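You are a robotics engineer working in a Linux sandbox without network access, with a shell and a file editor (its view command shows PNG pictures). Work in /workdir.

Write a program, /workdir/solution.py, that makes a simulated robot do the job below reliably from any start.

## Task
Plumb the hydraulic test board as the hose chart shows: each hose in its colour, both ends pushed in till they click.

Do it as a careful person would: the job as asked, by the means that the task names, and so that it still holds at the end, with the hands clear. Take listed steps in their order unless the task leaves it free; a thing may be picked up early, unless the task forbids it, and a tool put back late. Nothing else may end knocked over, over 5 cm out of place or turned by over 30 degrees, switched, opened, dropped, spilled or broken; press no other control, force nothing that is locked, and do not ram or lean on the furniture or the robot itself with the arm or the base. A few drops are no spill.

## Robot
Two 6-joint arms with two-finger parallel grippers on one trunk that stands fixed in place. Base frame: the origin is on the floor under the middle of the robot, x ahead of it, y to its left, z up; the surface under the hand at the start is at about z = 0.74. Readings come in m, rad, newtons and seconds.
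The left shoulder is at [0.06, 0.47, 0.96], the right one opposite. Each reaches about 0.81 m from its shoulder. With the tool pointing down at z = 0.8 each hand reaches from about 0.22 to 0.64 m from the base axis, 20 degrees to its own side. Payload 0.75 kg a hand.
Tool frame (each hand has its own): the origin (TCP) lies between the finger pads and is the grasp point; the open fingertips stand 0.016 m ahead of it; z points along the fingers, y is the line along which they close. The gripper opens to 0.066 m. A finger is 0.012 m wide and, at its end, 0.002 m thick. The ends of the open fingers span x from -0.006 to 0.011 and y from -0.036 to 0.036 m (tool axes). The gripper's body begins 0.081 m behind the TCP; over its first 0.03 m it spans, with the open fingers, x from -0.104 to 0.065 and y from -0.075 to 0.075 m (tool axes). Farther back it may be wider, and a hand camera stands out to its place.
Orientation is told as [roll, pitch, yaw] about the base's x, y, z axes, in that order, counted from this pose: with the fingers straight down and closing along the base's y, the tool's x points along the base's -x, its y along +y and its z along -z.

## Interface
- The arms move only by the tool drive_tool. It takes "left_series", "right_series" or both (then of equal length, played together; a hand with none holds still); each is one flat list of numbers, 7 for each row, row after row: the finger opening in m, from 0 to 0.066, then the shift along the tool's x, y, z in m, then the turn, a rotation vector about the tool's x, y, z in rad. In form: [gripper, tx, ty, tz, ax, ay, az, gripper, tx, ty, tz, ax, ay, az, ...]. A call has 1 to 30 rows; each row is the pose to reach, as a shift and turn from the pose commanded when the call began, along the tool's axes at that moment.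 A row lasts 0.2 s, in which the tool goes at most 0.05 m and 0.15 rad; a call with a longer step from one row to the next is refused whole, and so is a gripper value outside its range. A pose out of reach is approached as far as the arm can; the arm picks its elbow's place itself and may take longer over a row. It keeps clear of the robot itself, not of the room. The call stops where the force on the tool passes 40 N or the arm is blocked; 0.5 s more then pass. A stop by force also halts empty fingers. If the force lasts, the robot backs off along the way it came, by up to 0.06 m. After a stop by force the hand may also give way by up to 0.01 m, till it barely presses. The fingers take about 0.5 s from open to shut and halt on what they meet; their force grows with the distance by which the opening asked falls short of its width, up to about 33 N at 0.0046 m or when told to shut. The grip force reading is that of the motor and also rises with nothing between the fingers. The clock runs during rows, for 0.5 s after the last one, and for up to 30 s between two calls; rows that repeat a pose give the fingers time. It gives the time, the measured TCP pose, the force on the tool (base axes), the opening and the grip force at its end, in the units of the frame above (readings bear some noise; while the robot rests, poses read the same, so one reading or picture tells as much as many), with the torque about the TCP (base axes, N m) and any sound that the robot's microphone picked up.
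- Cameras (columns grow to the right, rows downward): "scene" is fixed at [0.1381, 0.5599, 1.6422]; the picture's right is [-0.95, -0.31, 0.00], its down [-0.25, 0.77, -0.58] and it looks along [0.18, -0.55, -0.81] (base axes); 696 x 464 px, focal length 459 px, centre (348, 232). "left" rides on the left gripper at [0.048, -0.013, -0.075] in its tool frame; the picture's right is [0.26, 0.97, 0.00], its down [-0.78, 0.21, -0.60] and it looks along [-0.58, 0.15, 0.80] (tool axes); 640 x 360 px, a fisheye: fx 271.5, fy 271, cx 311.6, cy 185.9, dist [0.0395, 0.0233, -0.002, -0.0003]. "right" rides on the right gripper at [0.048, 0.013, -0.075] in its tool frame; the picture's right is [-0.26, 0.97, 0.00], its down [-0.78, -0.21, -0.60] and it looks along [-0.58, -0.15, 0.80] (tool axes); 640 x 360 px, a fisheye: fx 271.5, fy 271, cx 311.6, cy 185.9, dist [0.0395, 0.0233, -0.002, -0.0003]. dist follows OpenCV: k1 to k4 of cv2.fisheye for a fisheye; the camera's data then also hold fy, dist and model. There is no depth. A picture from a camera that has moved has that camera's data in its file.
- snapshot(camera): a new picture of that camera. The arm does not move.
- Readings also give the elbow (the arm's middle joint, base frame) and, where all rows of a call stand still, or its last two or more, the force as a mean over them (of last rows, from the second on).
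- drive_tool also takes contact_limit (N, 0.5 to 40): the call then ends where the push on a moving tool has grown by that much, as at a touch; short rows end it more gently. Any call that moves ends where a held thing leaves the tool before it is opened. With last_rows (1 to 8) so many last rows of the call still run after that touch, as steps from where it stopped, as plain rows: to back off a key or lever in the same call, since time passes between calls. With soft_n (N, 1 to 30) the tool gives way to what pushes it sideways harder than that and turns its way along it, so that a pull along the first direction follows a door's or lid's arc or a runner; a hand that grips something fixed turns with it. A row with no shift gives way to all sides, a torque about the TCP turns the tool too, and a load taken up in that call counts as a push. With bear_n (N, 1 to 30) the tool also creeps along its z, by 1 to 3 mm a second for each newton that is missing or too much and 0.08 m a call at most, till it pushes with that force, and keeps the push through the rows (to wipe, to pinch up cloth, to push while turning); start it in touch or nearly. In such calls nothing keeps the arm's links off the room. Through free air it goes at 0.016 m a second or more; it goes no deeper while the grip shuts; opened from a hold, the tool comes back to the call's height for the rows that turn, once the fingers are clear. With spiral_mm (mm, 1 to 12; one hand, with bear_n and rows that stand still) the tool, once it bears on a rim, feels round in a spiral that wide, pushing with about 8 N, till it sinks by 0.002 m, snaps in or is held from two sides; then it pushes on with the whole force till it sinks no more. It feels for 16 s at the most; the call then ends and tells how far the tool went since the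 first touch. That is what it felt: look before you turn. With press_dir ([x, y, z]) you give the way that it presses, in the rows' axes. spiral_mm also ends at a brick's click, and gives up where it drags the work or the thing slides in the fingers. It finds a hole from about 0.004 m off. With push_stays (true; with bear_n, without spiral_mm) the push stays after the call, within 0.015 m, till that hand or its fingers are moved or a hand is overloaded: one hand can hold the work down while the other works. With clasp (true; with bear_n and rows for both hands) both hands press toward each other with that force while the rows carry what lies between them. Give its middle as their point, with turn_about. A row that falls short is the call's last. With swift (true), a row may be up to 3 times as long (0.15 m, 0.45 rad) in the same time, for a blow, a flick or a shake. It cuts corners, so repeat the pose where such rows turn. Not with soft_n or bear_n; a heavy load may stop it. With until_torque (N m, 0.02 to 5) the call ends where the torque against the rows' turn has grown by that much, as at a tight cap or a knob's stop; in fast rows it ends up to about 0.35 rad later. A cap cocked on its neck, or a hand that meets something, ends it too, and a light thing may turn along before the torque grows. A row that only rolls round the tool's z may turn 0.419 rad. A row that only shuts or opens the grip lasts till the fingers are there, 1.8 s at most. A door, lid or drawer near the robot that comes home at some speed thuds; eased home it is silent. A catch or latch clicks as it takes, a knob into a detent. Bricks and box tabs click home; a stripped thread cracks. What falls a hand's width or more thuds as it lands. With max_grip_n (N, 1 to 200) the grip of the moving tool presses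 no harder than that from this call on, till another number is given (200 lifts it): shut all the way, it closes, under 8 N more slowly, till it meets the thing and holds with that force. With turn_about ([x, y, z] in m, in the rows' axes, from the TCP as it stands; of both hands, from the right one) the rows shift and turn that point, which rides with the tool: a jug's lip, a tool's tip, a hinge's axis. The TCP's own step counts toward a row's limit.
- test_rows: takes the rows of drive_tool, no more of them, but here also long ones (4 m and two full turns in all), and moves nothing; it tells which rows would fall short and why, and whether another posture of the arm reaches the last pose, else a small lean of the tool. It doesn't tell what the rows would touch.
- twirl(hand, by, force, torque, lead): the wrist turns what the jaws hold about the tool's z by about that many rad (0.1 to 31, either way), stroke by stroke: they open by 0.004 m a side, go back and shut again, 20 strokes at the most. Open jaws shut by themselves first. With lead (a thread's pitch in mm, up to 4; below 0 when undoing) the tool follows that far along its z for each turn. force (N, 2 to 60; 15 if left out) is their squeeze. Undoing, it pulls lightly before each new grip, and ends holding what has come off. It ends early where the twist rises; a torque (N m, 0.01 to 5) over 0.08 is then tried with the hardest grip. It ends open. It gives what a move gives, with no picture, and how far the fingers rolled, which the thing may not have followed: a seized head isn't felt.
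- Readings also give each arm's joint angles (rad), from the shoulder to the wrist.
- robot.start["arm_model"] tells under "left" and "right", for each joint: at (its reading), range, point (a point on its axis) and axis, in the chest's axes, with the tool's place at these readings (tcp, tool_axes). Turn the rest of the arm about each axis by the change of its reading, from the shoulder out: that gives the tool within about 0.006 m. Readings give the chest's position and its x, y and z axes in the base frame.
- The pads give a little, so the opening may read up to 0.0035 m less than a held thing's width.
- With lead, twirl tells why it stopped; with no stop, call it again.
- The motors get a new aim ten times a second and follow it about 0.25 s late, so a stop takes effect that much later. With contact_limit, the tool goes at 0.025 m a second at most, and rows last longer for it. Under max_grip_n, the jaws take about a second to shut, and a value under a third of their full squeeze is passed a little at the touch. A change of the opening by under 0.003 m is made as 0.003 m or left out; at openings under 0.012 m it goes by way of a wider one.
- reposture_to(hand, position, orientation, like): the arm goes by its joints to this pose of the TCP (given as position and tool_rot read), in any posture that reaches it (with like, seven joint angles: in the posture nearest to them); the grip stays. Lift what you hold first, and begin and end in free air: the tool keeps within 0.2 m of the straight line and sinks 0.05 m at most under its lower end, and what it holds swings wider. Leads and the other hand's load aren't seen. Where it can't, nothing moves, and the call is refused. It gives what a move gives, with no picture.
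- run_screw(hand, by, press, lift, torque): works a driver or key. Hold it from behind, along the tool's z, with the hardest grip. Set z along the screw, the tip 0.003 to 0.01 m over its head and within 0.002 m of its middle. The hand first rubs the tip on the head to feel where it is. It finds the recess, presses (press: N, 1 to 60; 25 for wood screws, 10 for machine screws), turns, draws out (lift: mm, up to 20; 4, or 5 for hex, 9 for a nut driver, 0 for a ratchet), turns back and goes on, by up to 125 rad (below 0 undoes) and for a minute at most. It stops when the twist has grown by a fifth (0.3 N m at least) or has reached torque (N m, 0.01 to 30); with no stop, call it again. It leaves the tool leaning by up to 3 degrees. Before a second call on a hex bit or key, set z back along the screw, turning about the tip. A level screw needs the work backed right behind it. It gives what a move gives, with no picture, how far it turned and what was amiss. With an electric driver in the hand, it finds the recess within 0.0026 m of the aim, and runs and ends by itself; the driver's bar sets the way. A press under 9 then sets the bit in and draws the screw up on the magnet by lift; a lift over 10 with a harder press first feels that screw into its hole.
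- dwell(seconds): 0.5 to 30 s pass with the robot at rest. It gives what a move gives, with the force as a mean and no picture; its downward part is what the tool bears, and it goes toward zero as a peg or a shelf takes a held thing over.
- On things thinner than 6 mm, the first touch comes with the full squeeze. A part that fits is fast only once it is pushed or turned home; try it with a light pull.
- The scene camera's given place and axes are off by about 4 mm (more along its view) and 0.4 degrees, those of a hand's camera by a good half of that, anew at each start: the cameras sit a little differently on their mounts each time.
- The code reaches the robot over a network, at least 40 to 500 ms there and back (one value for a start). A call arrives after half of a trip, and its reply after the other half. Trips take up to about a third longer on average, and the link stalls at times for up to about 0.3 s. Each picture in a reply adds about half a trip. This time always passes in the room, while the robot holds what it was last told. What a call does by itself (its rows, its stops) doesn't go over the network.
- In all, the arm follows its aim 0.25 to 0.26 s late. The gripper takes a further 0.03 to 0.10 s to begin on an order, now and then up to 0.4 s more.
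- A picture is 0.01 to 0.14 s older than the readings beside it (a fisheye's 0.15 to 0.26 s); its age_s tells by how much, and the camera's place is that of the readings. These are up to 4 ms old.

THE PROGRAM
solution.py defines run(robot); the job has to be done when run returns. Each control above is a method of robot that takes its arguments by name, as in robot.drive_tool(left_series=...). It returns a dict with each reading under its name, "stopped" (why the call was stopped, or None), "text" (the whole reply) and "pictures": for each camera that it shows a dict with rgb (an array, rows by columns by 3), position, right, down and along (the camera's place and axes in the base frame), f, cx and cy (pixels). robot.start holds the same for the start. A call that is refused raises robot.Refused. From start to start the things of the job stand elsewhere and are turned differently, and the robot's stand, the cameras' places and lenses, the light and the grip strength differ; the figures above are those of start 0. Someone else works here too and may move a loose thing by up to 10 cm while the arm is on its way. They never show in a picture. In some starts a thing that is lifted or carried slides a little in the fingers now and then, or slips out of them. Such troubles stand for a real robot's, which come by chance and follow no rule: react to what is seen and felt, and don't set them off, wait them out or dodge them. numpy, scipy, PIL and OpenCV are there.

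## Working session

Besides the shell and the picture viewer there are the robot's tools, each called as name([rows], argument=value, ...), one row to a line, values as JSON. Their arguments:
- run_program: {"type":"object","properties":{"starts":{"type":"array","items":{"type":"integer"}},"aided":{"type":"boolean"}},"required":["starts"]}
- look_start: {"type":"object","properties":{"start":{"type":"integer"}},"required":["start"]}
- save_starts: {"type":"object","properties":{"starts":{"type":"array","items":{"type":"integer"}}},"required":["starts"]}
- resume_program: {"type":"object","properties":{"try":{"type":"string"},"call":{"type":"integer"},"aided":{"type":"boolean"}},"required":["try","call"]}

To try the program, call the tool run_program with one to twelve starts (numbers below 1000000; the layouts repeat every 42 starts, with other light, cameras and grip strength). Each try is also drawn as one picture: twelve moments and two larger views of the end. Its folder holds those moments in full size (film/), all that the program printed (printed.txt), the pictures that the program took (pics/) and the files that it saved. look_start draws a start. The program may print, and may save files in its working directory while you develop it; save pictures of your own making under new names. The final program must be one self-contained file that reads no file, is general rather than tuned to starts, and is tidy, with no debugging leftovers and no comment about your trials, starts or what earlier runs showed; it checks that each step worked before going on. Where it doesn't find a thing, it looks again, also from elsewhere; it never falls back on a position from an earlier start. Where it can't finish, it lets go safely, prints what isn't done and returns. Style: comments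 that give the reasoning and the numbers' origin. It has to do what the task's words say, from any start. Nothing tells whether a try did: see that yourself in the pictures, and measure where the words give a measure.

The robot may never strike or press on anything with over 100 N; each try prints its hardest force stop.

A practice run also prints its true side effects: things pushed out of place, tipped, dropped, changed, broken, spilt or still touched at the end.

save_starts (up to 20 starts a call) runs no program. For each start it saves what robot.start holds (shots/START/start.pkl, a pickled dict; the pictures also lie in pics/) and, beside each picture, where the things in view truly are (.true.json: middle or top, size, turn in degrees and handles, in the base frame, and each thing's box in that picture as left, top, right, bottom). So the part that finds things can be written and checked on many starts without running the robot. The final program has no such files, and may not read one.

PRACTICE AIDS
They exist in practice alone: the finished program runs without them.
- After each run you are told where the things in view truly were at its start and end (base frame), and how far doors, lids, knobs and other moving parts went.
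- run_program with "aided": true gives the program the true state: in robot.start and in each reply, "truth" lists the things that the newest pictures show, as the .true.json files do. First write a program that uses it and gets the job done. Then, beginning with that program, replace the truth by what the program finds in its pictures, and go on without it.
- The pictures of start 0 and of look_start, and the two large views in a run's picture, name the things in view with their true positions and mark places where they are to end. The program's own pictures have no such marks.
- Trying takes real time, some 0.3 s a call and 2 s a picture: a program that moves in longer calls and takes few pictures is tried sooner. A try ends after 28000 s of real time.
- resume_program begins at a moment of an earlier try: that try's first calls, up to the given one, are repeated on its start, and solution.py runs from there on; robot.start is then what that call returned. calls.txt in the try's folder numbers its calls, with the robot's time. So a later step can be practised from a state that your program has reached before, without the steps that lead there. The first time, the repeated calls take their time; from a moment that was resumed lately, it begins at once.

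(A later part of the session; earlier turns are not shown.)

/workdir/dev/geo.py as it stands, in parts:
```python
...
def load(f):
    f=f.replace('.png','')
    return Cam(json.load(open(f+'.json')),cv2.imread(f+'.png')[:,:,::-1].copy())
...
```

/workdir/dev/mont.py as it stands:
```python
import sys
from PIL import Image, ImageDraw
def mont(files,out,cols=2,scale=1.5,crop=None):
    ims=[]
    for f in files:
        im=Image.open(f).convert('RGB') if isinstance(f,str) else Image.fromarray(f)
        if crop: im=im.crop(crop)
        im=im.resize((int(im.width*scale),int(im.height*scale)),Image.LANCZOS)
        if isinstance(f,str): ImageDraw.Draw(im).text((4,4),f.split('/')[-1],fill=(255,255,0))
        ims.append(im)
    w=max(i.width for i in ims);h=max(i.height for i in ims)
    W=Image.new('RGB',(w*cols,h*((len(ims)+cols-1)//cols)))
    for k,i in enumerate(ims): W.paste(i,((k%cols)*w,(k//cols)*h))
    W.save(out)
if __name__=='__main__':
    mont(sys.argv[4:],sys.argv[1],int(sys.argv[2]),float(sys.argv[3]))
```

```bash
cd /workdir; cat dev/base0.py dev/kin0.py dev/fit1.py dev/t.py
```

```text
import time, pickle, os
import numpy as np
from scipy.spatial.transform import Rotation as Rot
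np.set_printoptions(precision=4, suppress=True, linewidth=200)
R0 = np.diag([-1., 1., -1.])
def rpy2R(r): return Rot.from_euler('xyz', r).as_matrix() @ R0
def R2rpy(R): return Rot.from_matrix(R @ R0).as_euler('xyz')
def rv(R): return Rot.from_matrix(R).as_rotvec()
def ex(v): return Rot.from_rotvec(v).as_matrix()
def unit(v): v=np.asarray(v,float); return v/np.linalg.norm(v)
class Bot:
    def __init__(s, robot):
        s.r = robot; s.last = robot.start; s.n = 0
        s.g = {h: min(0.066,s.last[h+'_gripper_width']) for h in ('left','right')}
        s.cmd = {h: s.pose(h) for h in ('left','right')}
        s.log=[]
    def pose(s, h):
        return np.array(s.last[h+'_position']), rpy2R(s.last[h+'_tool_rot'])
    def keep(s, rep, tag=''):
        s.n += 1
        if 'left_position' in rep: s.last = rep
        s.log.append((tag,rep))
        return rep
    def save(s):
        pickle.dump(s.log, open('log.pkl','wb'))
    def move(s, h, p=None, R=None, g=None, v=0.04, w=0.12, hold=1, tag='', **kw):
        p0, Rc = s.cmd[h]
        p = p0 if p is None else np.asarray(p, float); R = Rc if R is None else R
        if g is not None: s.g[h] = g
        d = Rc.T @ (p - p0); a = rv(Rc.T @ R)
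        n = int(max(1, np.ceil(np.linalg.norm(d)/v), np.ceil(np.linalg.norm(a)/w)))
        rows = []
        for i in list(range(1, n+1)) + [n]*hold:
            rows += [s.g[h], *(d*i/n), *(a*i/n)]
        t=time.time()
        rep = s.r.drive_tool(**{h+'_series': [float(x) for x in rows]}, **kw)
        s.keep(rep,tag); s.cmd[h] = (p, R)
        pm,Rm=s.pose(h)
        print(s.n,tag,h,'t',rep['t'],'real %.1f'%(time.time()-t),'err',(pm-p)*1000,np.degrees(rv(Rm@R.T)),'F',rep[h+'_ft_force'],'w',rep[h+'_gripper_width'],'stop',rep['stopped'],list(rep['pictures']))
        return rep
    def snap(s,c,tag=''):
        t=time.time()
        rep=s.keep(s.r.snapshot(camera=c),tag); print(s.n,'snap',c,'real %.1f'%(time.time()-t)); return rep
CAM={'left':np.array([0.048,-0.013,-0.075]),'right':np.array([0.048,0.013,-0.075])}
def pitchR(p,yaw=0): return rpy2R([0,np.radians(p),np.radians(yaw)])
def toolR(z, y):
    z=unit(z); y=np.asarray(y,float); y=unit(y-z*(y@z)); return np.array([np.cross(y,z),y,z]).T
def lookR(az, lean):
    "tool pointing to azimuth az, lean from vertical; fisheye on the low side"
    return rpy2R([0,-np.radians(lean),np.radians(az)])
def go(b,h,p,R,n=2,**kw):
    "closed loop on readings"
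    p=np.asarray(p,float)
    for i in range(n):
        pm,Rm=b.pose(h); pc,Rc=b.cmd[h]
        if i==0: b.cmd[h]=(pm,Rm) if kw.pop('sync',False) else b.cmd[h]; b.move(h,p+b.off[h],R,**kw)
        else:
            b.off[h]=b.off[h]+(p-pm); b.move(h,p+b.off[h],R,**kw)
Bot.off={'left':np.zeros(3),'right':np.zeros(3)}
def pr(rep):
    print('\n'.join(l for l in rep['text'].split('\n') if not l.startswith(('left_','right_','chest','left j','right j'))))
def truth(rep,name):
    for t in rep.get('truth',[]):
        if name in t['name']: print({k:v for k,v in t.items() if k!='box'})
L1=np.hypot(0.06,0.3); A1=np.arctan2(0.06,0.3); L2=0.3; L3=0.1997
SH={'left':np.array([0.06,0.47,0.96]),'right':np.array([0.06,-0.47,0.96])}
SG={'left':np.array([-1,1,1,-1,1,-1.]),'right':np.ones(6)}
LO=np.array([-3.054,-1.815,0.035,-3.054,-1.833,-3.054]); HI=np.array([3.054,1.222,3.107,3.054,2.199,3.054])
RT=np.array([[0,0,1.],[0,1,0],[-1,0,0]])
def Rx(a): c,s=np.cos(a),np.sin(a); return np.array([[1,0,0],[0,c,-s],[0,s,c]])
def Ry(a): c,s=np.cos(a),np.sin(a); return np.array([[c,0,s],[0,1,0],[-s,0,c]])
def Rz(a): c,s=np.cos(a),np.sin(a); return np.array([[c,-s,0],[s,c,0],[0,0,1]])
def q6(h,q7): return np.array(q7)[[0,1,3,4,5,6]]*SG[h]
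def q7(h,q): q=np.array(q)*SG[h]; return [float(v) for v in (q[0],q[1],0,*q[2:])]
def fk(h,q):
    B=Rz(q[0]); e=SH[h]+B@Ry(q[1]+A1)@[0,0,L1]; F=B@Ry(q[1]+q[2]-np.pi/2); w=e+F[:,0]*L2
    R=F@Rx(q[3])@Ry(q[4])@Rx(q[5])@RT
    return w+R[:,2]*L3,R
def ik(h,p,R):
    w=p-R[:,2]*L3-SH[h]; a=np.arctan2(w[1],w[0]); r=np.hypot(w[0],w[1]); d=np.linalg.norm(w)
    c=(L1*L1+d*d-L2*L2)/(2*L1*d)
    if abs(c)>=1: return []
    u=np.arctan2(r,w[2])-np.arccos(c); f=np.arctan2(r-L1*np.sin(u),w[2]-L1*np.cos(u))
    s=u-A1; e=f-s
    M=(Rz(a)@Ry(f-np.pi/2)).T@R@RT.T
    out=[]
    for sg in (1,-1):
        b=sg*np.arccos(np.clip(M[0,0],-1,1))
        q=np.array([a,s,e,np.arctan2(sg*M[1,0],-sg*M[2,0]),b,np.arctan2(sg*M[0,1],sg*M[0,2])])
        if np.all(q>LO) and np.all(q<HI): out.append(q)
    return out
def jac(h,q):
    B=Rz(q[0]); e=SH[h]+B@Ry(q[1]+A1)@[0,0,L1]; F=B@Ry(q[1]+q[2]-np.pi/2); w=e+F[:,0]*L2
    G=F@Rx(q[3]); R=G@Ry(q[4])@Rx(q[5])@RT; p=w+R[:,2]*L3
    return np.array([np.r_[np.cross(a,p-o),a] for o,a in ((SH[h],B[:,2]),(SH[h],B[:,1]),(e,B[:,1]),(w,F[:,0]),(w,G[:,1]),(w,R[:,2]))]).T
def torque(h,q):
    B=Rz(q[0]); e=SH[h]+B@Ry(q[1]+A1)@[0,0,L1]; F=B@Ry(q[1]+q[2]-np.pi/2); w=e+F[:,0]*L2
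    G=F@Rx(q[3]); R=G@Ry(q[4])@Rx(q[5])@RT
    ms=[(0.79,SH[h]+(e-SH[h])*0.68),(0.32,e+F[:,0]*0.105),(0.41,e+F[:,0]*0.25),(0.115,w+R[:,2]*0.045),(0.6,w+R@[-0.012,0,0.085])]
    J=[(SH[h],B[:,2],0),(SH[h],B[:,1],0),(e,B[:,1],1),(w,F[:,0],3),(w,G[:,1],3),(w,R[:,2],4)]
    return np.array([sum(np.cross(c-o,[0,0,-9.81*m])@a for m,c in ms[k:]) for o,a,k in J])
from fit0 import *
out=pickle.load(open('cal2.pkl','rb'))
P=PORTS.copy(); XS={}
for it in range(3):
  for st,(off,rec) in out.items():
    x,o=fit([r for r in rec if r['a'] and len(r['a'][1])>=(6 if it==0 else 3)],off,1,XS.get(st),P); XS[st]=x
    X=board(x[60:],off,P)
    for r in rec:
        c=model(r,x[:30] if r['h']=='left' else x[30:60],1); F=fine(c,X,0.004)
        F=F[(F[:,3]>0.75)]; d=np.linalg.norm(X[F[:,0].astype(int)]-c.p,axis=1); F=F[d*d/(c.p[2]-0.78)<0.6]
        r['a']=(c,F)
  # joint fit with the ports free
  idx=np.r_[0:12,13:18,30:42,43:48,60:63]; sts=list(out); n=len(idx)
  def res(z,split=False):
    Pz=P+z[:48].reshape(-1,3); o=[]; pr_=[]
    for k,st in enumerate(sts):
        x=np.zeros(64); x[idx]=z[48+k*n:48+(k+1)*n]; off,rec=out[st]; X=board(x[60:],off,Pz); XS[st]=x
        for r in rec:
            F=r['a'][1]
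            if len(F): o.append((model(r,x[:30] if r['h']=='left' else x[30:60],1).proj(X[F[:,0].astype(int)])-F[:,1:3]).ravel()*2)
        pr_+=[x[:30]/SIG,x[30:60]/SIG,x[60:]/[0.05,0.05,0.05,0.003]]
    if split: return o
    return np.r_[np.concatenate(o),np.concatenate(pr_),z[:48]/0.005]
  if it==0: continue
  class s: x=gn(res,np.r_[np.zeros(48),np.concatenate([XS[st][idx] for st in sts])],2)
  o=res(s.x,True); P=P+s.x[:48].reshape(-1,3); print('rms',np.median([np.sqrt((e**2).mean())/2 for e in o]),np.percentile([np.sqrt((e**2).mean())/2 for e in o],[90,100]))
print(((P-[*P[:8].mean(0)[:2],0])*1000).round(1))
for st,x in XS.items():
  print(st,x[60:],out[st][0])
  for k in (0,30): print('  ',np.degrees(x[k:k+6]).round(1),(x[k+6:k+9]*1000).round(1),np.degrees(x[k+9:k+12]).round(1),'c',(x[k+12:k+18]*1000).round(1))
pickle.dump((out,XS,P),open('cal3.pkl','wb'))
import glob,pickle,time
exec(''.join(open(f).read() for f in sorted(glob.glob('../src/[1-4]*.py'))))
import fit0,geo
from mont import mont
from geo import Cam
np.set_printoptions(precision=4,suppress=True)
out,XS,P=pickle.load(open('cal3.pkl','rb')); x=XS[0]
def views(f):
    L=pickle.load(open(f'../runs/{f}/log.pkl','rb')); o=[]
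    for t,r in L:
        if 'left_position' in r: m=r
        for h in ('left','right'):
            if h in r['pictures']:
                d=dict(h=h,m=m,c=Cam(r['pictures'][h])); xx=x[:30] if h=='left' else x[30:60]
                fit0.prep(d); c=fit0.model(d,xx,1); v=View(r['pictures'][h]).placed(c.p,c.R)
                R=c.R@d['mR'].T@turn(xx[9:12]).T; v.hide_fingers(m[h+'_gripper_width'],c.p-R@(d['mp']+xx[6:9]),R); o.append(v)
    return o
def draw(v,plugs):
    im=cv2.resize(v.rgb,None,fx=1.5,fy=1.5,interpolation=cv2.INTER_CUBIC)
    cs,_=cv2.findContours(cv2.resize(v.free,None,fx=1.5,fy=1.5).astype(np.uint8),cv2.RETR_LIST,cv2.CHAIN_APPROX_NONE); cv2.drawContours(im,cs,-1,(255,0,255))
    for p in plugs:
        a,b=[tuple(((v.project(p.at(s))+0.5)*1.5-0.5).round().astype(int)) for s in (0,0.036)]
        cv2.line(im,a,b,(0,255,255)); cv2.circle(im,a,2,(255,0,255)); cv2.putText(im,'%.2f'%p.score,b,0,0.45,(0,0,0))
    return im
V3=views('003_start0'); V4=views('004_start0')
al=[]
for vs in ([V3[-1],V3[-2]],[V3[-2]],[V3[2]]):
  pl=[]
  for col in ('red','yellow','green','white'):
    t=time.time(); f=find_plugs(vs,col,[0.746],[0],lambda p:p[:,1]>0.18,lambda t,a:((t[:,2]-0.746)/0.02)**2+(a[:,2]/0.5)**2)
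    print(col,'%.1fs'%(time.time()-t),[(p.middle.round(4).tolist(),round(float(azimuth(p.axis))/DEG),round(p.score,2)) for p in f[:3]]); pl+=f
  al.append(draw(vs[0],pl))
mont([al[0],al[2],draw(V4[3],[]),draw(V4[4],[])],'../v/a.png',2,1)
```

```bash
cd /workdir; cat dev/e1.py dev/e2.py dev/e3.py dev/fit0.py dev/mont.py; cat runs/005_start0/calls.txt | cut -c1-200; ls runs/005_start0/pics runs/007_start0
```

```text
def run(robot):
    b=Bot(robot)
    b.keep(robot.start,'start')
    print(dir(robot))
    rep=b.move('right',[0.35,-0.40,1.0],pitchR(0))
    print(rep['text'])
    rep=b.move('left',[0.36,0.05,0.97],pitchR(20))
    print(rep['text'])
    rep=b.snap('scene'); print(rep['text'])
    for p,pit,yaw in [([0.33,0.05,0.92],30,0),([0.33,0.10,0.86],30,0),([0.33,-0.03,0.86],30,0),([0.42,0.10,0.86],20,0),([0.42,-0.03,0.86],15,0),([0.32,0.0,0.88],0,-45),([0.32,0.1,0.88],0,-90),([0.28,0.25,0.82],20,0),([0.28,0.24,0.78],0,0)]:
        rep=b.move('left',p,pitchR(pit,yaw))
        if 'left' not in rep['pictures']: b.snap('left')
    b.save()
def run(robot):
    b=Bot(robot); b.keep(robot.start,'start')
    for h in b.cmd: b.cmd[h]=(b.cmd[h][0],R0)
    E=ex(np.radians([4.5,-4.5,-3]))
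    R=E.T@pitchR(36,1)
    b.move('right',[0.36,-0.10,0.88],lookR(70,45))
    b.move('left',[0.30,0.22,0.90],R,g=0.03)
    b.snap('right')
    go(b,'left',[0.256,0.219,0.79],R)
    b.snap('left'); b.snap('right')
    go(b,'left',[0.256,0.219,0.765],R)
    b.snap('left'); b.snap('right');b.snap('scene')
    b.save()
def run(robot):
    b=Bot(robot); b.keep(robot.start,'start')
    E=ex(np.radians([4.5,-4.5,-3]))
    p,R=b.pose('left')
    b.g['left']=0.03
    b.move('right',[0.40,-0.06,0.84],lookR(80,75))
    b.move('left',p+[-0.004,-0.004,0],R)
    b.move('left',p+[-0.004,-0.004,-0.03],R,v=0.004,contact_limit=4); pr(b.last)
    b.cmd['left']=b.pose('left')
    b.snap('left')
    b.move('left',g=0.0,hold=3)
    b.snap('left')
    p,R=b.pose('left')
    b.move('left',p+[0.03,0,0.10],R)
    b.snap('left'); b.snap('scene')
    b.move('left',[0.36,0.17,0.90],E.T@lookR(-45,54))
    b.snap('left'); b.snap('right'); truth(b.snap('scene'),'red')
    b.save()
from ring0 import *
exec(open('base0.py').read()); exec(open('kin0.py').read())
out=pickle.load(open('cal.pkl','rb'))
def prep(r):
    h=r['h']; m=r['m']; q=q6(h,m[h+'_joint angles']); p,R=np.array(m[h+'_position']),rpy2R(m[h+'_tool_rot'])
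    s=least_squares(lambda x:np.r_[(fk(h,x)[0]-p)/1e-4,rv(fk(h,x)[1]@R.T)/5e-4,(x-q)/2e-3],q); r['q']=s.x
    r['p'],r['R']=fk(h,s.x); c=r['c']
    r['mp']=r['R'].T@(c.p-r['p']); r['mR']=r['R'].T@c.R
    r['tau']=torque(h,s.x)
def torque(h,q):
    B=Rz(q[0]); e=SH[h]+B@Ry(q[1]+A1)@[0,0,L1]; F=B@Ry(q[1]+q[2]-np.pi/2); w=e+F[:,0]*L2
    G=F@Rx(q[3]); R=G@Ry(q[4])@Rx(q[5])@RT
    ms=[(0.79,SH[h]+(e-SH[h])*0.68),(0.32,e+F[:,0]*0.105),(0.41,e+F[:,0]*0.25),(0.115,w+R[:,2]*0.045),(0.6,w+R@[-0.012,0,0.085])]
    J=[(SH[h],B[:,2],0),(SH[h],B[:,1],0),(e,B[:,1],1),(w,F[:,0],3),(w,G[:,1],3),(w,R[:,2],4)]
    return np.array([sum(np.cross(c-o,[0,0,-9.81*m])@a for m,c in ms[k:]) for o,a,k in J])
def model(r,x,mode):
    q=r['q']+x[:6]
    if mode>=1: q=q+x[12:18]*r['tau']
    if mode>=2: q=q+x[18:24]*np.tanh(r['tau']/0.03)
    if mode>=3: q=q+x[24:30]*(r['q']-[-0.8 if r['h']=='left' else 0.8,0.5,1.4,0,1,0])
    p,R=fk(r['h'],q); c=r['c'].moved(np.zeros(6)); c.p=p+R@(r['mp']+x[6:9]); c.R=R@ex(x[9:12])@r['mR']; return c
SIG=np.r_[[0.1]*6,[0.002]*3,[0.004]*3,[0.02]*6,[0.02]*6,[0.05]*6]
def board(y,off,P=PORTS): return P@Rz(y[2]).T+[off[0]+y[0],off[1]+y[1],y[3]]
def fit(rec,off,mode,x0=None,P=PORTS):
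    use=[r for r in rec if r['a'] and len(r['a'][1])>=3]
    def res(x,split=False):
        X=board(x[60:],off,P); o=[]
        for r in use:
            F=r['a'][1]; o.append((model(r,x[:30] if r['h']=='left' else x[30:60],mode).proj(X[F[:,0].astype(int)])-F[:,1:3]).ravel())
        if split: return o
        return np.r_[np.concatenate(o),x[:30]/SIG,x[30:60]/SIG,x[60:]/[0.05,0.05,0.05,0.003]]
    s=least_squares(res,np.zeros(64) if x0 is None else x0,loss='soft_l1',x_scale=0.01,max_nfev=25)
    return s.x,res(s.x,True)
if __name__=='__main__':
  for st,(off,rec) in out.items():
    for r in rec: prep(r)
    x=None
    for mode in range(4):
        x,o=fit([r for r in rec if r['a'] and len(r['a'][1])>=6],off,mode,x)
        print(st,mode,'median rms',np.median([np.sqrt((e**2).mean()) for e in o]).round(2),np.max([np.sqrt((e**2).mean()) for e in o]).round(2),x[60:])
        if mode in(1,3):
          for k in (0,30): print('  ',np.degrees(x[k:k+6]).round(1),(x[k+6:k+9]*1000).round(1),np.degrees(x[k+9:k+12]).round(1),'c',(x[k+12:k+18]*1000).round(1),'b',(x[k+18:k+24]*1000).round(1),'s',(x[k+24:k+30]*1000).round(1))
  pickle.dump(out,open('cal2.pkl','wb'))
import sys
from PIL import Image, ImageDraw
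def mont(files,out,cols=2,scale=1.5,crop=None):
    ims=[]
    for f in files:
        im=Image.open(f).convert('RGB') if isinstance(f,str) else Image.fromarray(f)
        if crop: im=im.crop(crop)
        im=im.resize((int(im.width*scale),int(im.height*scale)),Image.LANCZOS)
        if isinstance(f,str): ImageDraw.Draw(im).text((4,4),f.split('/')[-1],fill=(255,255,0))
        ims.append(im)
    w=max(i.width for i in ims);h=max(i.height for i in ims)
    W=Image.new('RGB',(w*cols,h*((len(ims)+cols-1)//cols)))
    for k,i in enumerate(ims): W.paste(i,((k%cols)*w,(k//cols)*h))
    W.save(out)
if __name__=='__main__':
    mont(sys.argv[4:],sys.argv[1],int(sys.argv[2]),float(sys.argv[3]))
1 3.4 s drive_tool
2 5.7 s drive_tool
3 6.0 s snapshot
4 7.9 s drive_tool
5 9.2 s drive_tool
6 9.6 s snapshot
7 10.3 s snapshot
8 11.8 s drive_tool
9 13.2 s drive_tool
10 15.2 s drive_tool
11 16.5 s drive_tool
12 18.1 s drive_tool
13 18.4 s snapshot
14 20.5 s drive_tool
15 20.9 s snapshot
16 22.8 s drive_tool
17 23.2 s snapshot
18 23.8 s snapshot
19 27.9 s drive_tool
20 28.2 s snapshot
21 28.8 s snapshot
22 29.4 s snapshot
runs/005_start0/pics:
017_left.json
017_left.png
019_left.json
019_left.png
021_left.json
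021_left.png
023_scene.json
023_scene.png
025_left.json
025_left.png
026_right.json
026_right.png
027_scene.json
027_scene.png

runs/007_start0:
calls.txt
film
film.png
pics
printed.txt
rec.pkl
rec2.pkl
solution.py
```

View /workdir/start0/pics/000_scene.png

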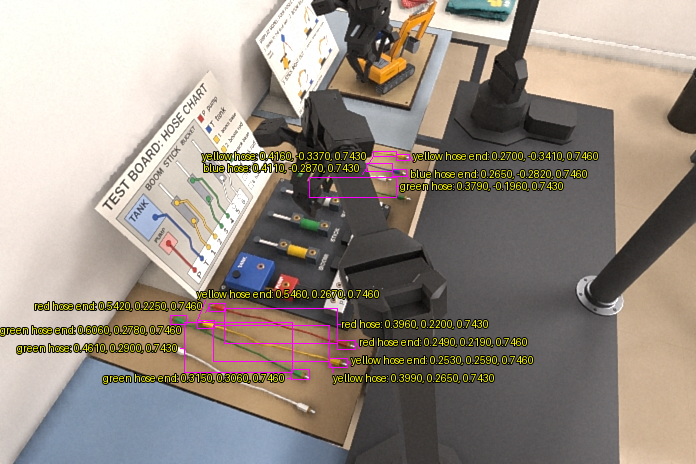

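View /workdir/runs/005_start0/film.png

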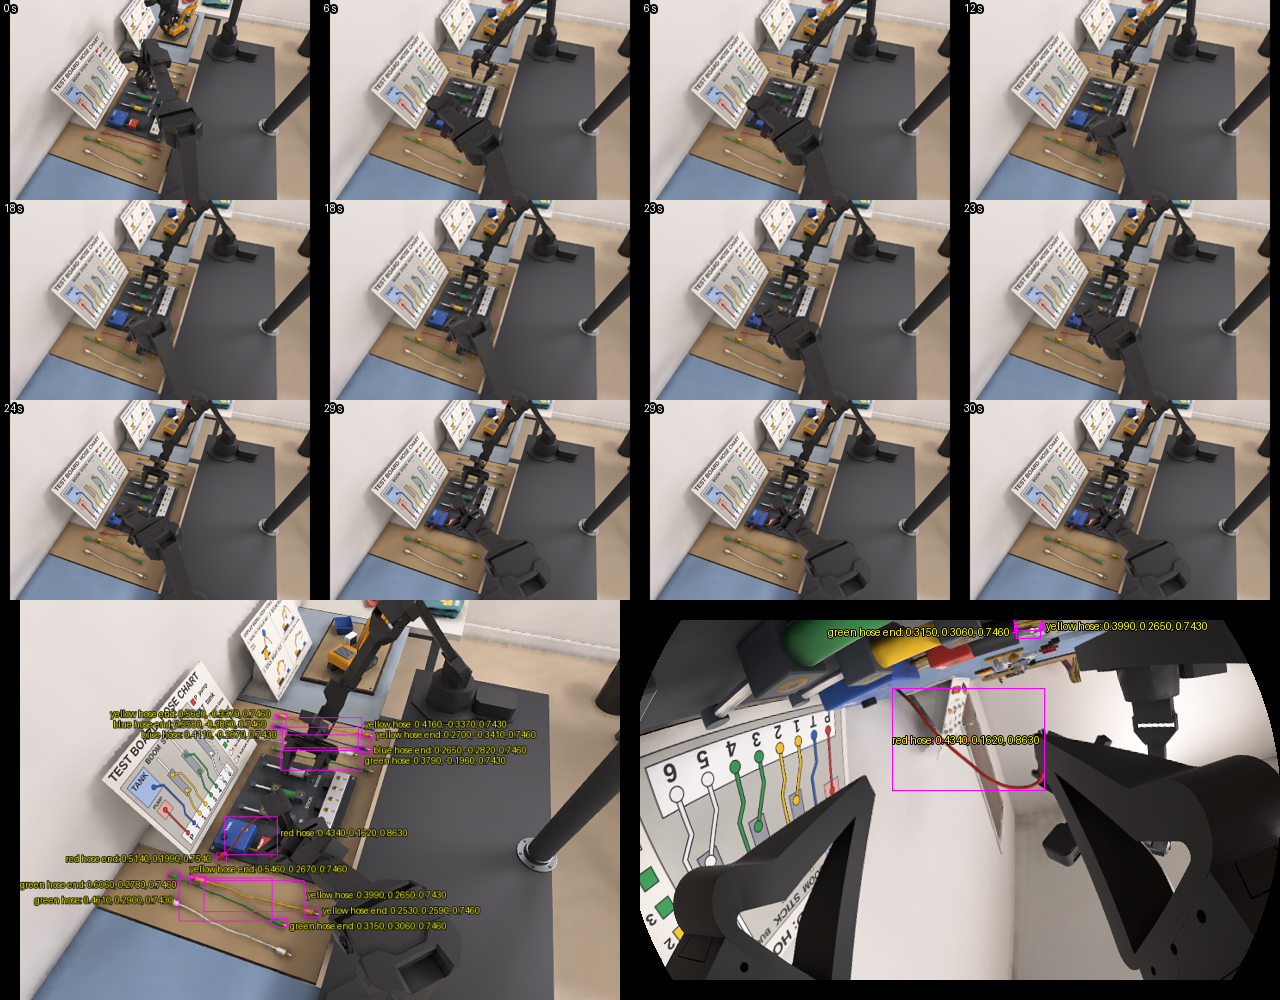

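```bash
cd /workdir; rm dev/cal.pkl dev/cal2.pkl dev/cal4.pkl; python3 - <<'E'
import pickle,glob,numpy as np
s=pickle.load(open('shots/0/start.pkl','rb'))
print(list(s)); print(s['arm_model']['left']); print({k:v for k,v in s['pictures']['left'].items() if k!='rgb'})
for k in range(20):
    s=pickle.load(open(f'shots/{k}/start.pkl','rb'))
    print(k,s['chest position'],s['left_position'],s['left_tool_rot'],s['right_position'],s['right_tool_rot'])
E
cat dev/e4.py; python3 dev/mont.py v/a.png 2 1 runs/005_start0/pics/0{17,19,21,25}_left.png runs/004_start0/pics/*_right.png
```

```text
['stopped', 'text', 't', 'left_position', 'left_tool_rot', 'left_ft_force', 'left_torque', 'left_gripper_width', 'left_grip_force', 'left_joint angles', 'left_elbow', 'right_position', 'right_tool_rot', 'right_ft_force', 'right_torque', 'right_gripper_width', 'right_grip_force', 'right_joint angles', 'right_elbow', 'chest position', 'chest axes', 'pictures', 'arm_model']
{'at': [0.94544, 0.46862, 0.0, 1.05592, 0.00087, 1.63398, 0.93969], 'range': [[-3.05433, 3.05433], [-1.81514, 1.22173], [0.0, 0.0], [0.03491, 3.10669], [-3.05433, 3.05433], [-1.8326, 2.19911], [-3.05433, 3.05433]], 'point': [[0.06, 0.47, -0.0481], [0.06, 0.47, 0.0], [0.06, 0.47, 0.0], [0.1704, 0.3171, 0.2408], [0.2874, 0.1551, 0.25], [0.3459, 0.0741, 0.2546], [0.3448, 0.0755, 0.1499]], 'axis': [[0.0, 0.0, -1.0], [0.8107, 0.5854, 0.0], [0.0, 0.0, 0.0], [0.8107, 0.5854, 0.0], [-0.5848, 0.8098, -0.0462], [0.8107, 0.5854, -0.0009], [0.0107, -0.0132, 0.9999]], 'slides': [False, False, False, False, False, False, False], 'tcp': [0.3438, 0.0768, 0.0549], 'tool_axes': [[-0.9999, 0.0049, 0.01], [0.0051, 0.9999, 0.0132], [-0.0099, 0.0132, -0.9999]]}
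{'position': array([0.2966, 0.0635, 1.0898]), 'right': array([-0.2508,  0.9679,  0.0154]), 'down': array([0.7818, 0.1932, 0.5929]), 'along': array([ 0.5709,  0.1607, -0.8051]), 'f': 271.5, 'cx': 311.6, 'cy': 185.9, 'fy': 271.0, 'dist': array([ 0.0395,  0.0233, -0.002 , -0.0003]), 'model': 'fisheye', 'age_s': 0.231}
0 [-0.0001, 0.0001, 0.96] [0.3438, 0.0769, 1.0149] [0.014, 0.01, -0.005] [0.3465, -0.2332, 1.0823] [-0.011, 0.012, 0.002]
1 [0.0, -0.0001, 0.9602] [0.2855, 0.0382, 1.036] [0.015, 0.008, -0.005] [0.4187, -0.3089, 1.0099] [-0.005, 0.012, 0.004]
2 [0.0001, -0.0, 0.96] [0.3372, 0.1033, 1.0076] [0.016, 0.012, -0.003] [0.3566, -0.2174, 1.0679] [-0.01, 0.01, 0.003]
3 [-0.0, -0.0002, 0.9599] [0.3408, 0.0905, 0.9672] [0.014, 0.009, -0.004] [0.3464, -0.2331, 1.043] [-0.009, 0.011, 0.002]
4 [0.0001, -0.0001, 0.9599] [0.2647, 0.1157, 1.0873] [0.014, 0.007, -0.001] [0.274, -0.0912, 1.0766] [-0.012, 0.007, 0.005]
5 [0.0001, 0.0, 0.9599] [0.3284, 0.1279, 1.0088] [0.012, 0.013, -0.003] [0.3682, -0.1961, 1.0001] [-0.01, 0.01, 0.003]
6 [0.0, -0.0001, 0.96] [0.3484, 0.0513, 0.9941] [0.016, 0.011, -0.003] [0.3078, -0.1736, 1.0871] [-0.013, 0.009, 0.004]
7 [-0.0, -0.0, 0.96] [0.2822, 0.0593, 1.0488] [0.014, 0.009, -0.005] [0.3391, -0.2428, 1.0142] [-0.007, 0.009, 0.005]
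8 [0.0002, -0.0001, 0.9602] [0.3518, 0.013, 0.995] [0.016, 0.01, -0.006] [0.3406, -0.2416, 1.061] [-0.009, 0.011, 0.004]
9 [0.0, -0.0001, 0.9598] [0.3365, 0.1062, 1.0273] [0.012, 0.009, -0.004] [0.3151, -0.1593, 1.0925] [-0.012, 0.009, 0.003]
10 [-0.0, 0.0, 0.9601] [0.3222, 0.1436, 1.0569] [0.012, 0.011, -0.003] [0.3361, -0.1076, 0.9965] [-0.014, 0.005, 0.003]
11 [0.0, 0.0, 0.9601] [0.2798, 0.068, 1.0555] [0.014, 0.01, -0.004] [0.3307, -0.2556, 1.0758] [-0.009, 0.011, 0.003]
12 [-0.0, 0.0001, 0.9598] [0.3422, 0.0848, 0.9668] [0.016, 0.011, -0.003] [0.3462, -0.2332, 1.0182] [-0.011, 0.011, 0.004]
13 [-0.0002, 0.0001, 0.9601] [0.3394, 0.094, 1.0288] [0.013, 0.011, -0.005] [0.3409, -0.2416, 1.0773] [-0.009, 0.01, 0.002]
14 [0.0001, -0.0001, 0.96] [0.3685, 0.1949, 1.0115] [0.009, 0.012, -0.004] [0.3909, -0.1429, 0.9673] [-0.012, 0.013, 0.004]
15 [-0.0001, 0.0, 0.9601] [0.3296, 0.1257, 1.0406] [0.012, 0.01, -0.004] [0.3503, -0.2263, 1.0283] [-0.009, 0.014, 0.003]
16 [0.0, -0.0001, 0.9599] [0.3502, 0.0301, 1.0046] [0.012, 0.01, -0.007] [0.4387, -0.4019, 1.0767] [-0.002, 0.014, 0.002]
17 [0.0001, -0.0, 0.9601] [0.3464, 0.0609, 0.9668] [0.014, 0.011, -0.006] [0.336, -0.247, 1.0184] [-0.007, 0.011, 0.003]
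18 [-0.0001, -0.0001, 0.96] [0.2778, 0.078, 1.0633] [0.014, 0.007, -0.003] [0.3658, -0.1991, 1.004] [-0.009, 0.012, 0.003]
19 [-0.0002, -0.0001, 0.9601] [0.3495, 0.0428, 0.9995] [0.016, 0.011, -0.003] [0.357, -0.2159, 0.9997] [-0.011, 0.01, 0.004]
def run(robot):
    b=Bot(robot); b.keep(robot.start,'start')
    rng=np.random.default_rng(int(robot.start['left_position'][0]*1e4))
    ends=[t['centre'] for t in robot.start['truth'] if t['name']=='red hose end']
    xs=[t['centre'][0] for t in robot.start['truth'] if t['name'].endswith('end') and t['centre'][0]<0.49]
    cx=min(xs)+0.05 if xs else 0.33
    cy=np.mean([e[1] for e in ends])-0.215 if ends else 0
    print(cx,cy)
    def rep_to(h,q,tag):
        p,R=fk(h,q); t=time.time()
        try: rep=b.keep(robot.reposture_to(hand=h,position=[float(v) for v in p],orientation=[float(v) for v in R2rpy(R)],like=q7(h,q)),tag)
        except robot.Refused as e: print('refused',e); return False
        print(h,rep['t'],'real %.1f'%(time.time()-t),q,q6(h,rep[h+'_joint angles'])-q,rep['stopped']); return True
    park={h:ik(h,np.array([0.33,0.45*s,1.0]),R0)[0] for h,s in (('left',1),('right',-1))}
    for h in park: rep_to(h,park[h],'park')
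    b.snap('scene')
    for h,s in (('left',1),('right',-1)):
        qc=park[h]; n=0
        while n<26:
            p=np.array([cx+rng.uniform(0,0.17),cy+s*rng.uniform(-0.08,0.22),rng.uniform(0.84,0.98)])
            d=p-SH[h]; az=np.degrees(np.arctan2(d[1],d[0]))+rng.uniform(-60,60)
            lean=rng.uniform(-35,58)
            R=lookR(az,lean)@Rz(rng.uniform(-1,1)*(0.3 if lean>25 else 1.6))
            sol=[q for q in ik(h,p,R) if abs(q[3])<2.2 and abs(q[4])>0.25]
            if not sol: continue
            q=min(sol,key=lambda q:np.abs(q-qc).sum()+rng.uniform(0,2))
            if np.abs(q-qc).max()>2.2 or q[2]<0.5: continue
            c=p+R@CAM[h]; al=R@np.array([-0.58,0.15*s,0.8])
            v=unit(np.array([cx+0.07,cy,0.78])-c)@R
            if v@np.array([-0.3,0.1*s,0.95])<0.8: continue
            ok=True
            for t in np.linspace(0,1,12):
                pp,RR=fk(h,qc+(q-qc)*t)
                pts=pp+np.array([[0,0,0.016],[-0.11,0,-0.1],[0.065,0,-0.09],[0,0.075,-0.09],[0,-0.075,-0.09],[0,0,-0.24]])@RR.T
                if pts[:,2].min()<0.825 or pts[:,0].max()>cx+0.26 or ((pts[:,0]<0.22)&(pts[:,2]<0.9)).any(): ok=False
            if not ok: continue
            n+=1
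            if rep_to(h,q,'cal'):
                qc=q; b.keep(robot.snapshot(camera=h),h)
        rep_to(h,park[h],'park')
    b.save()
```

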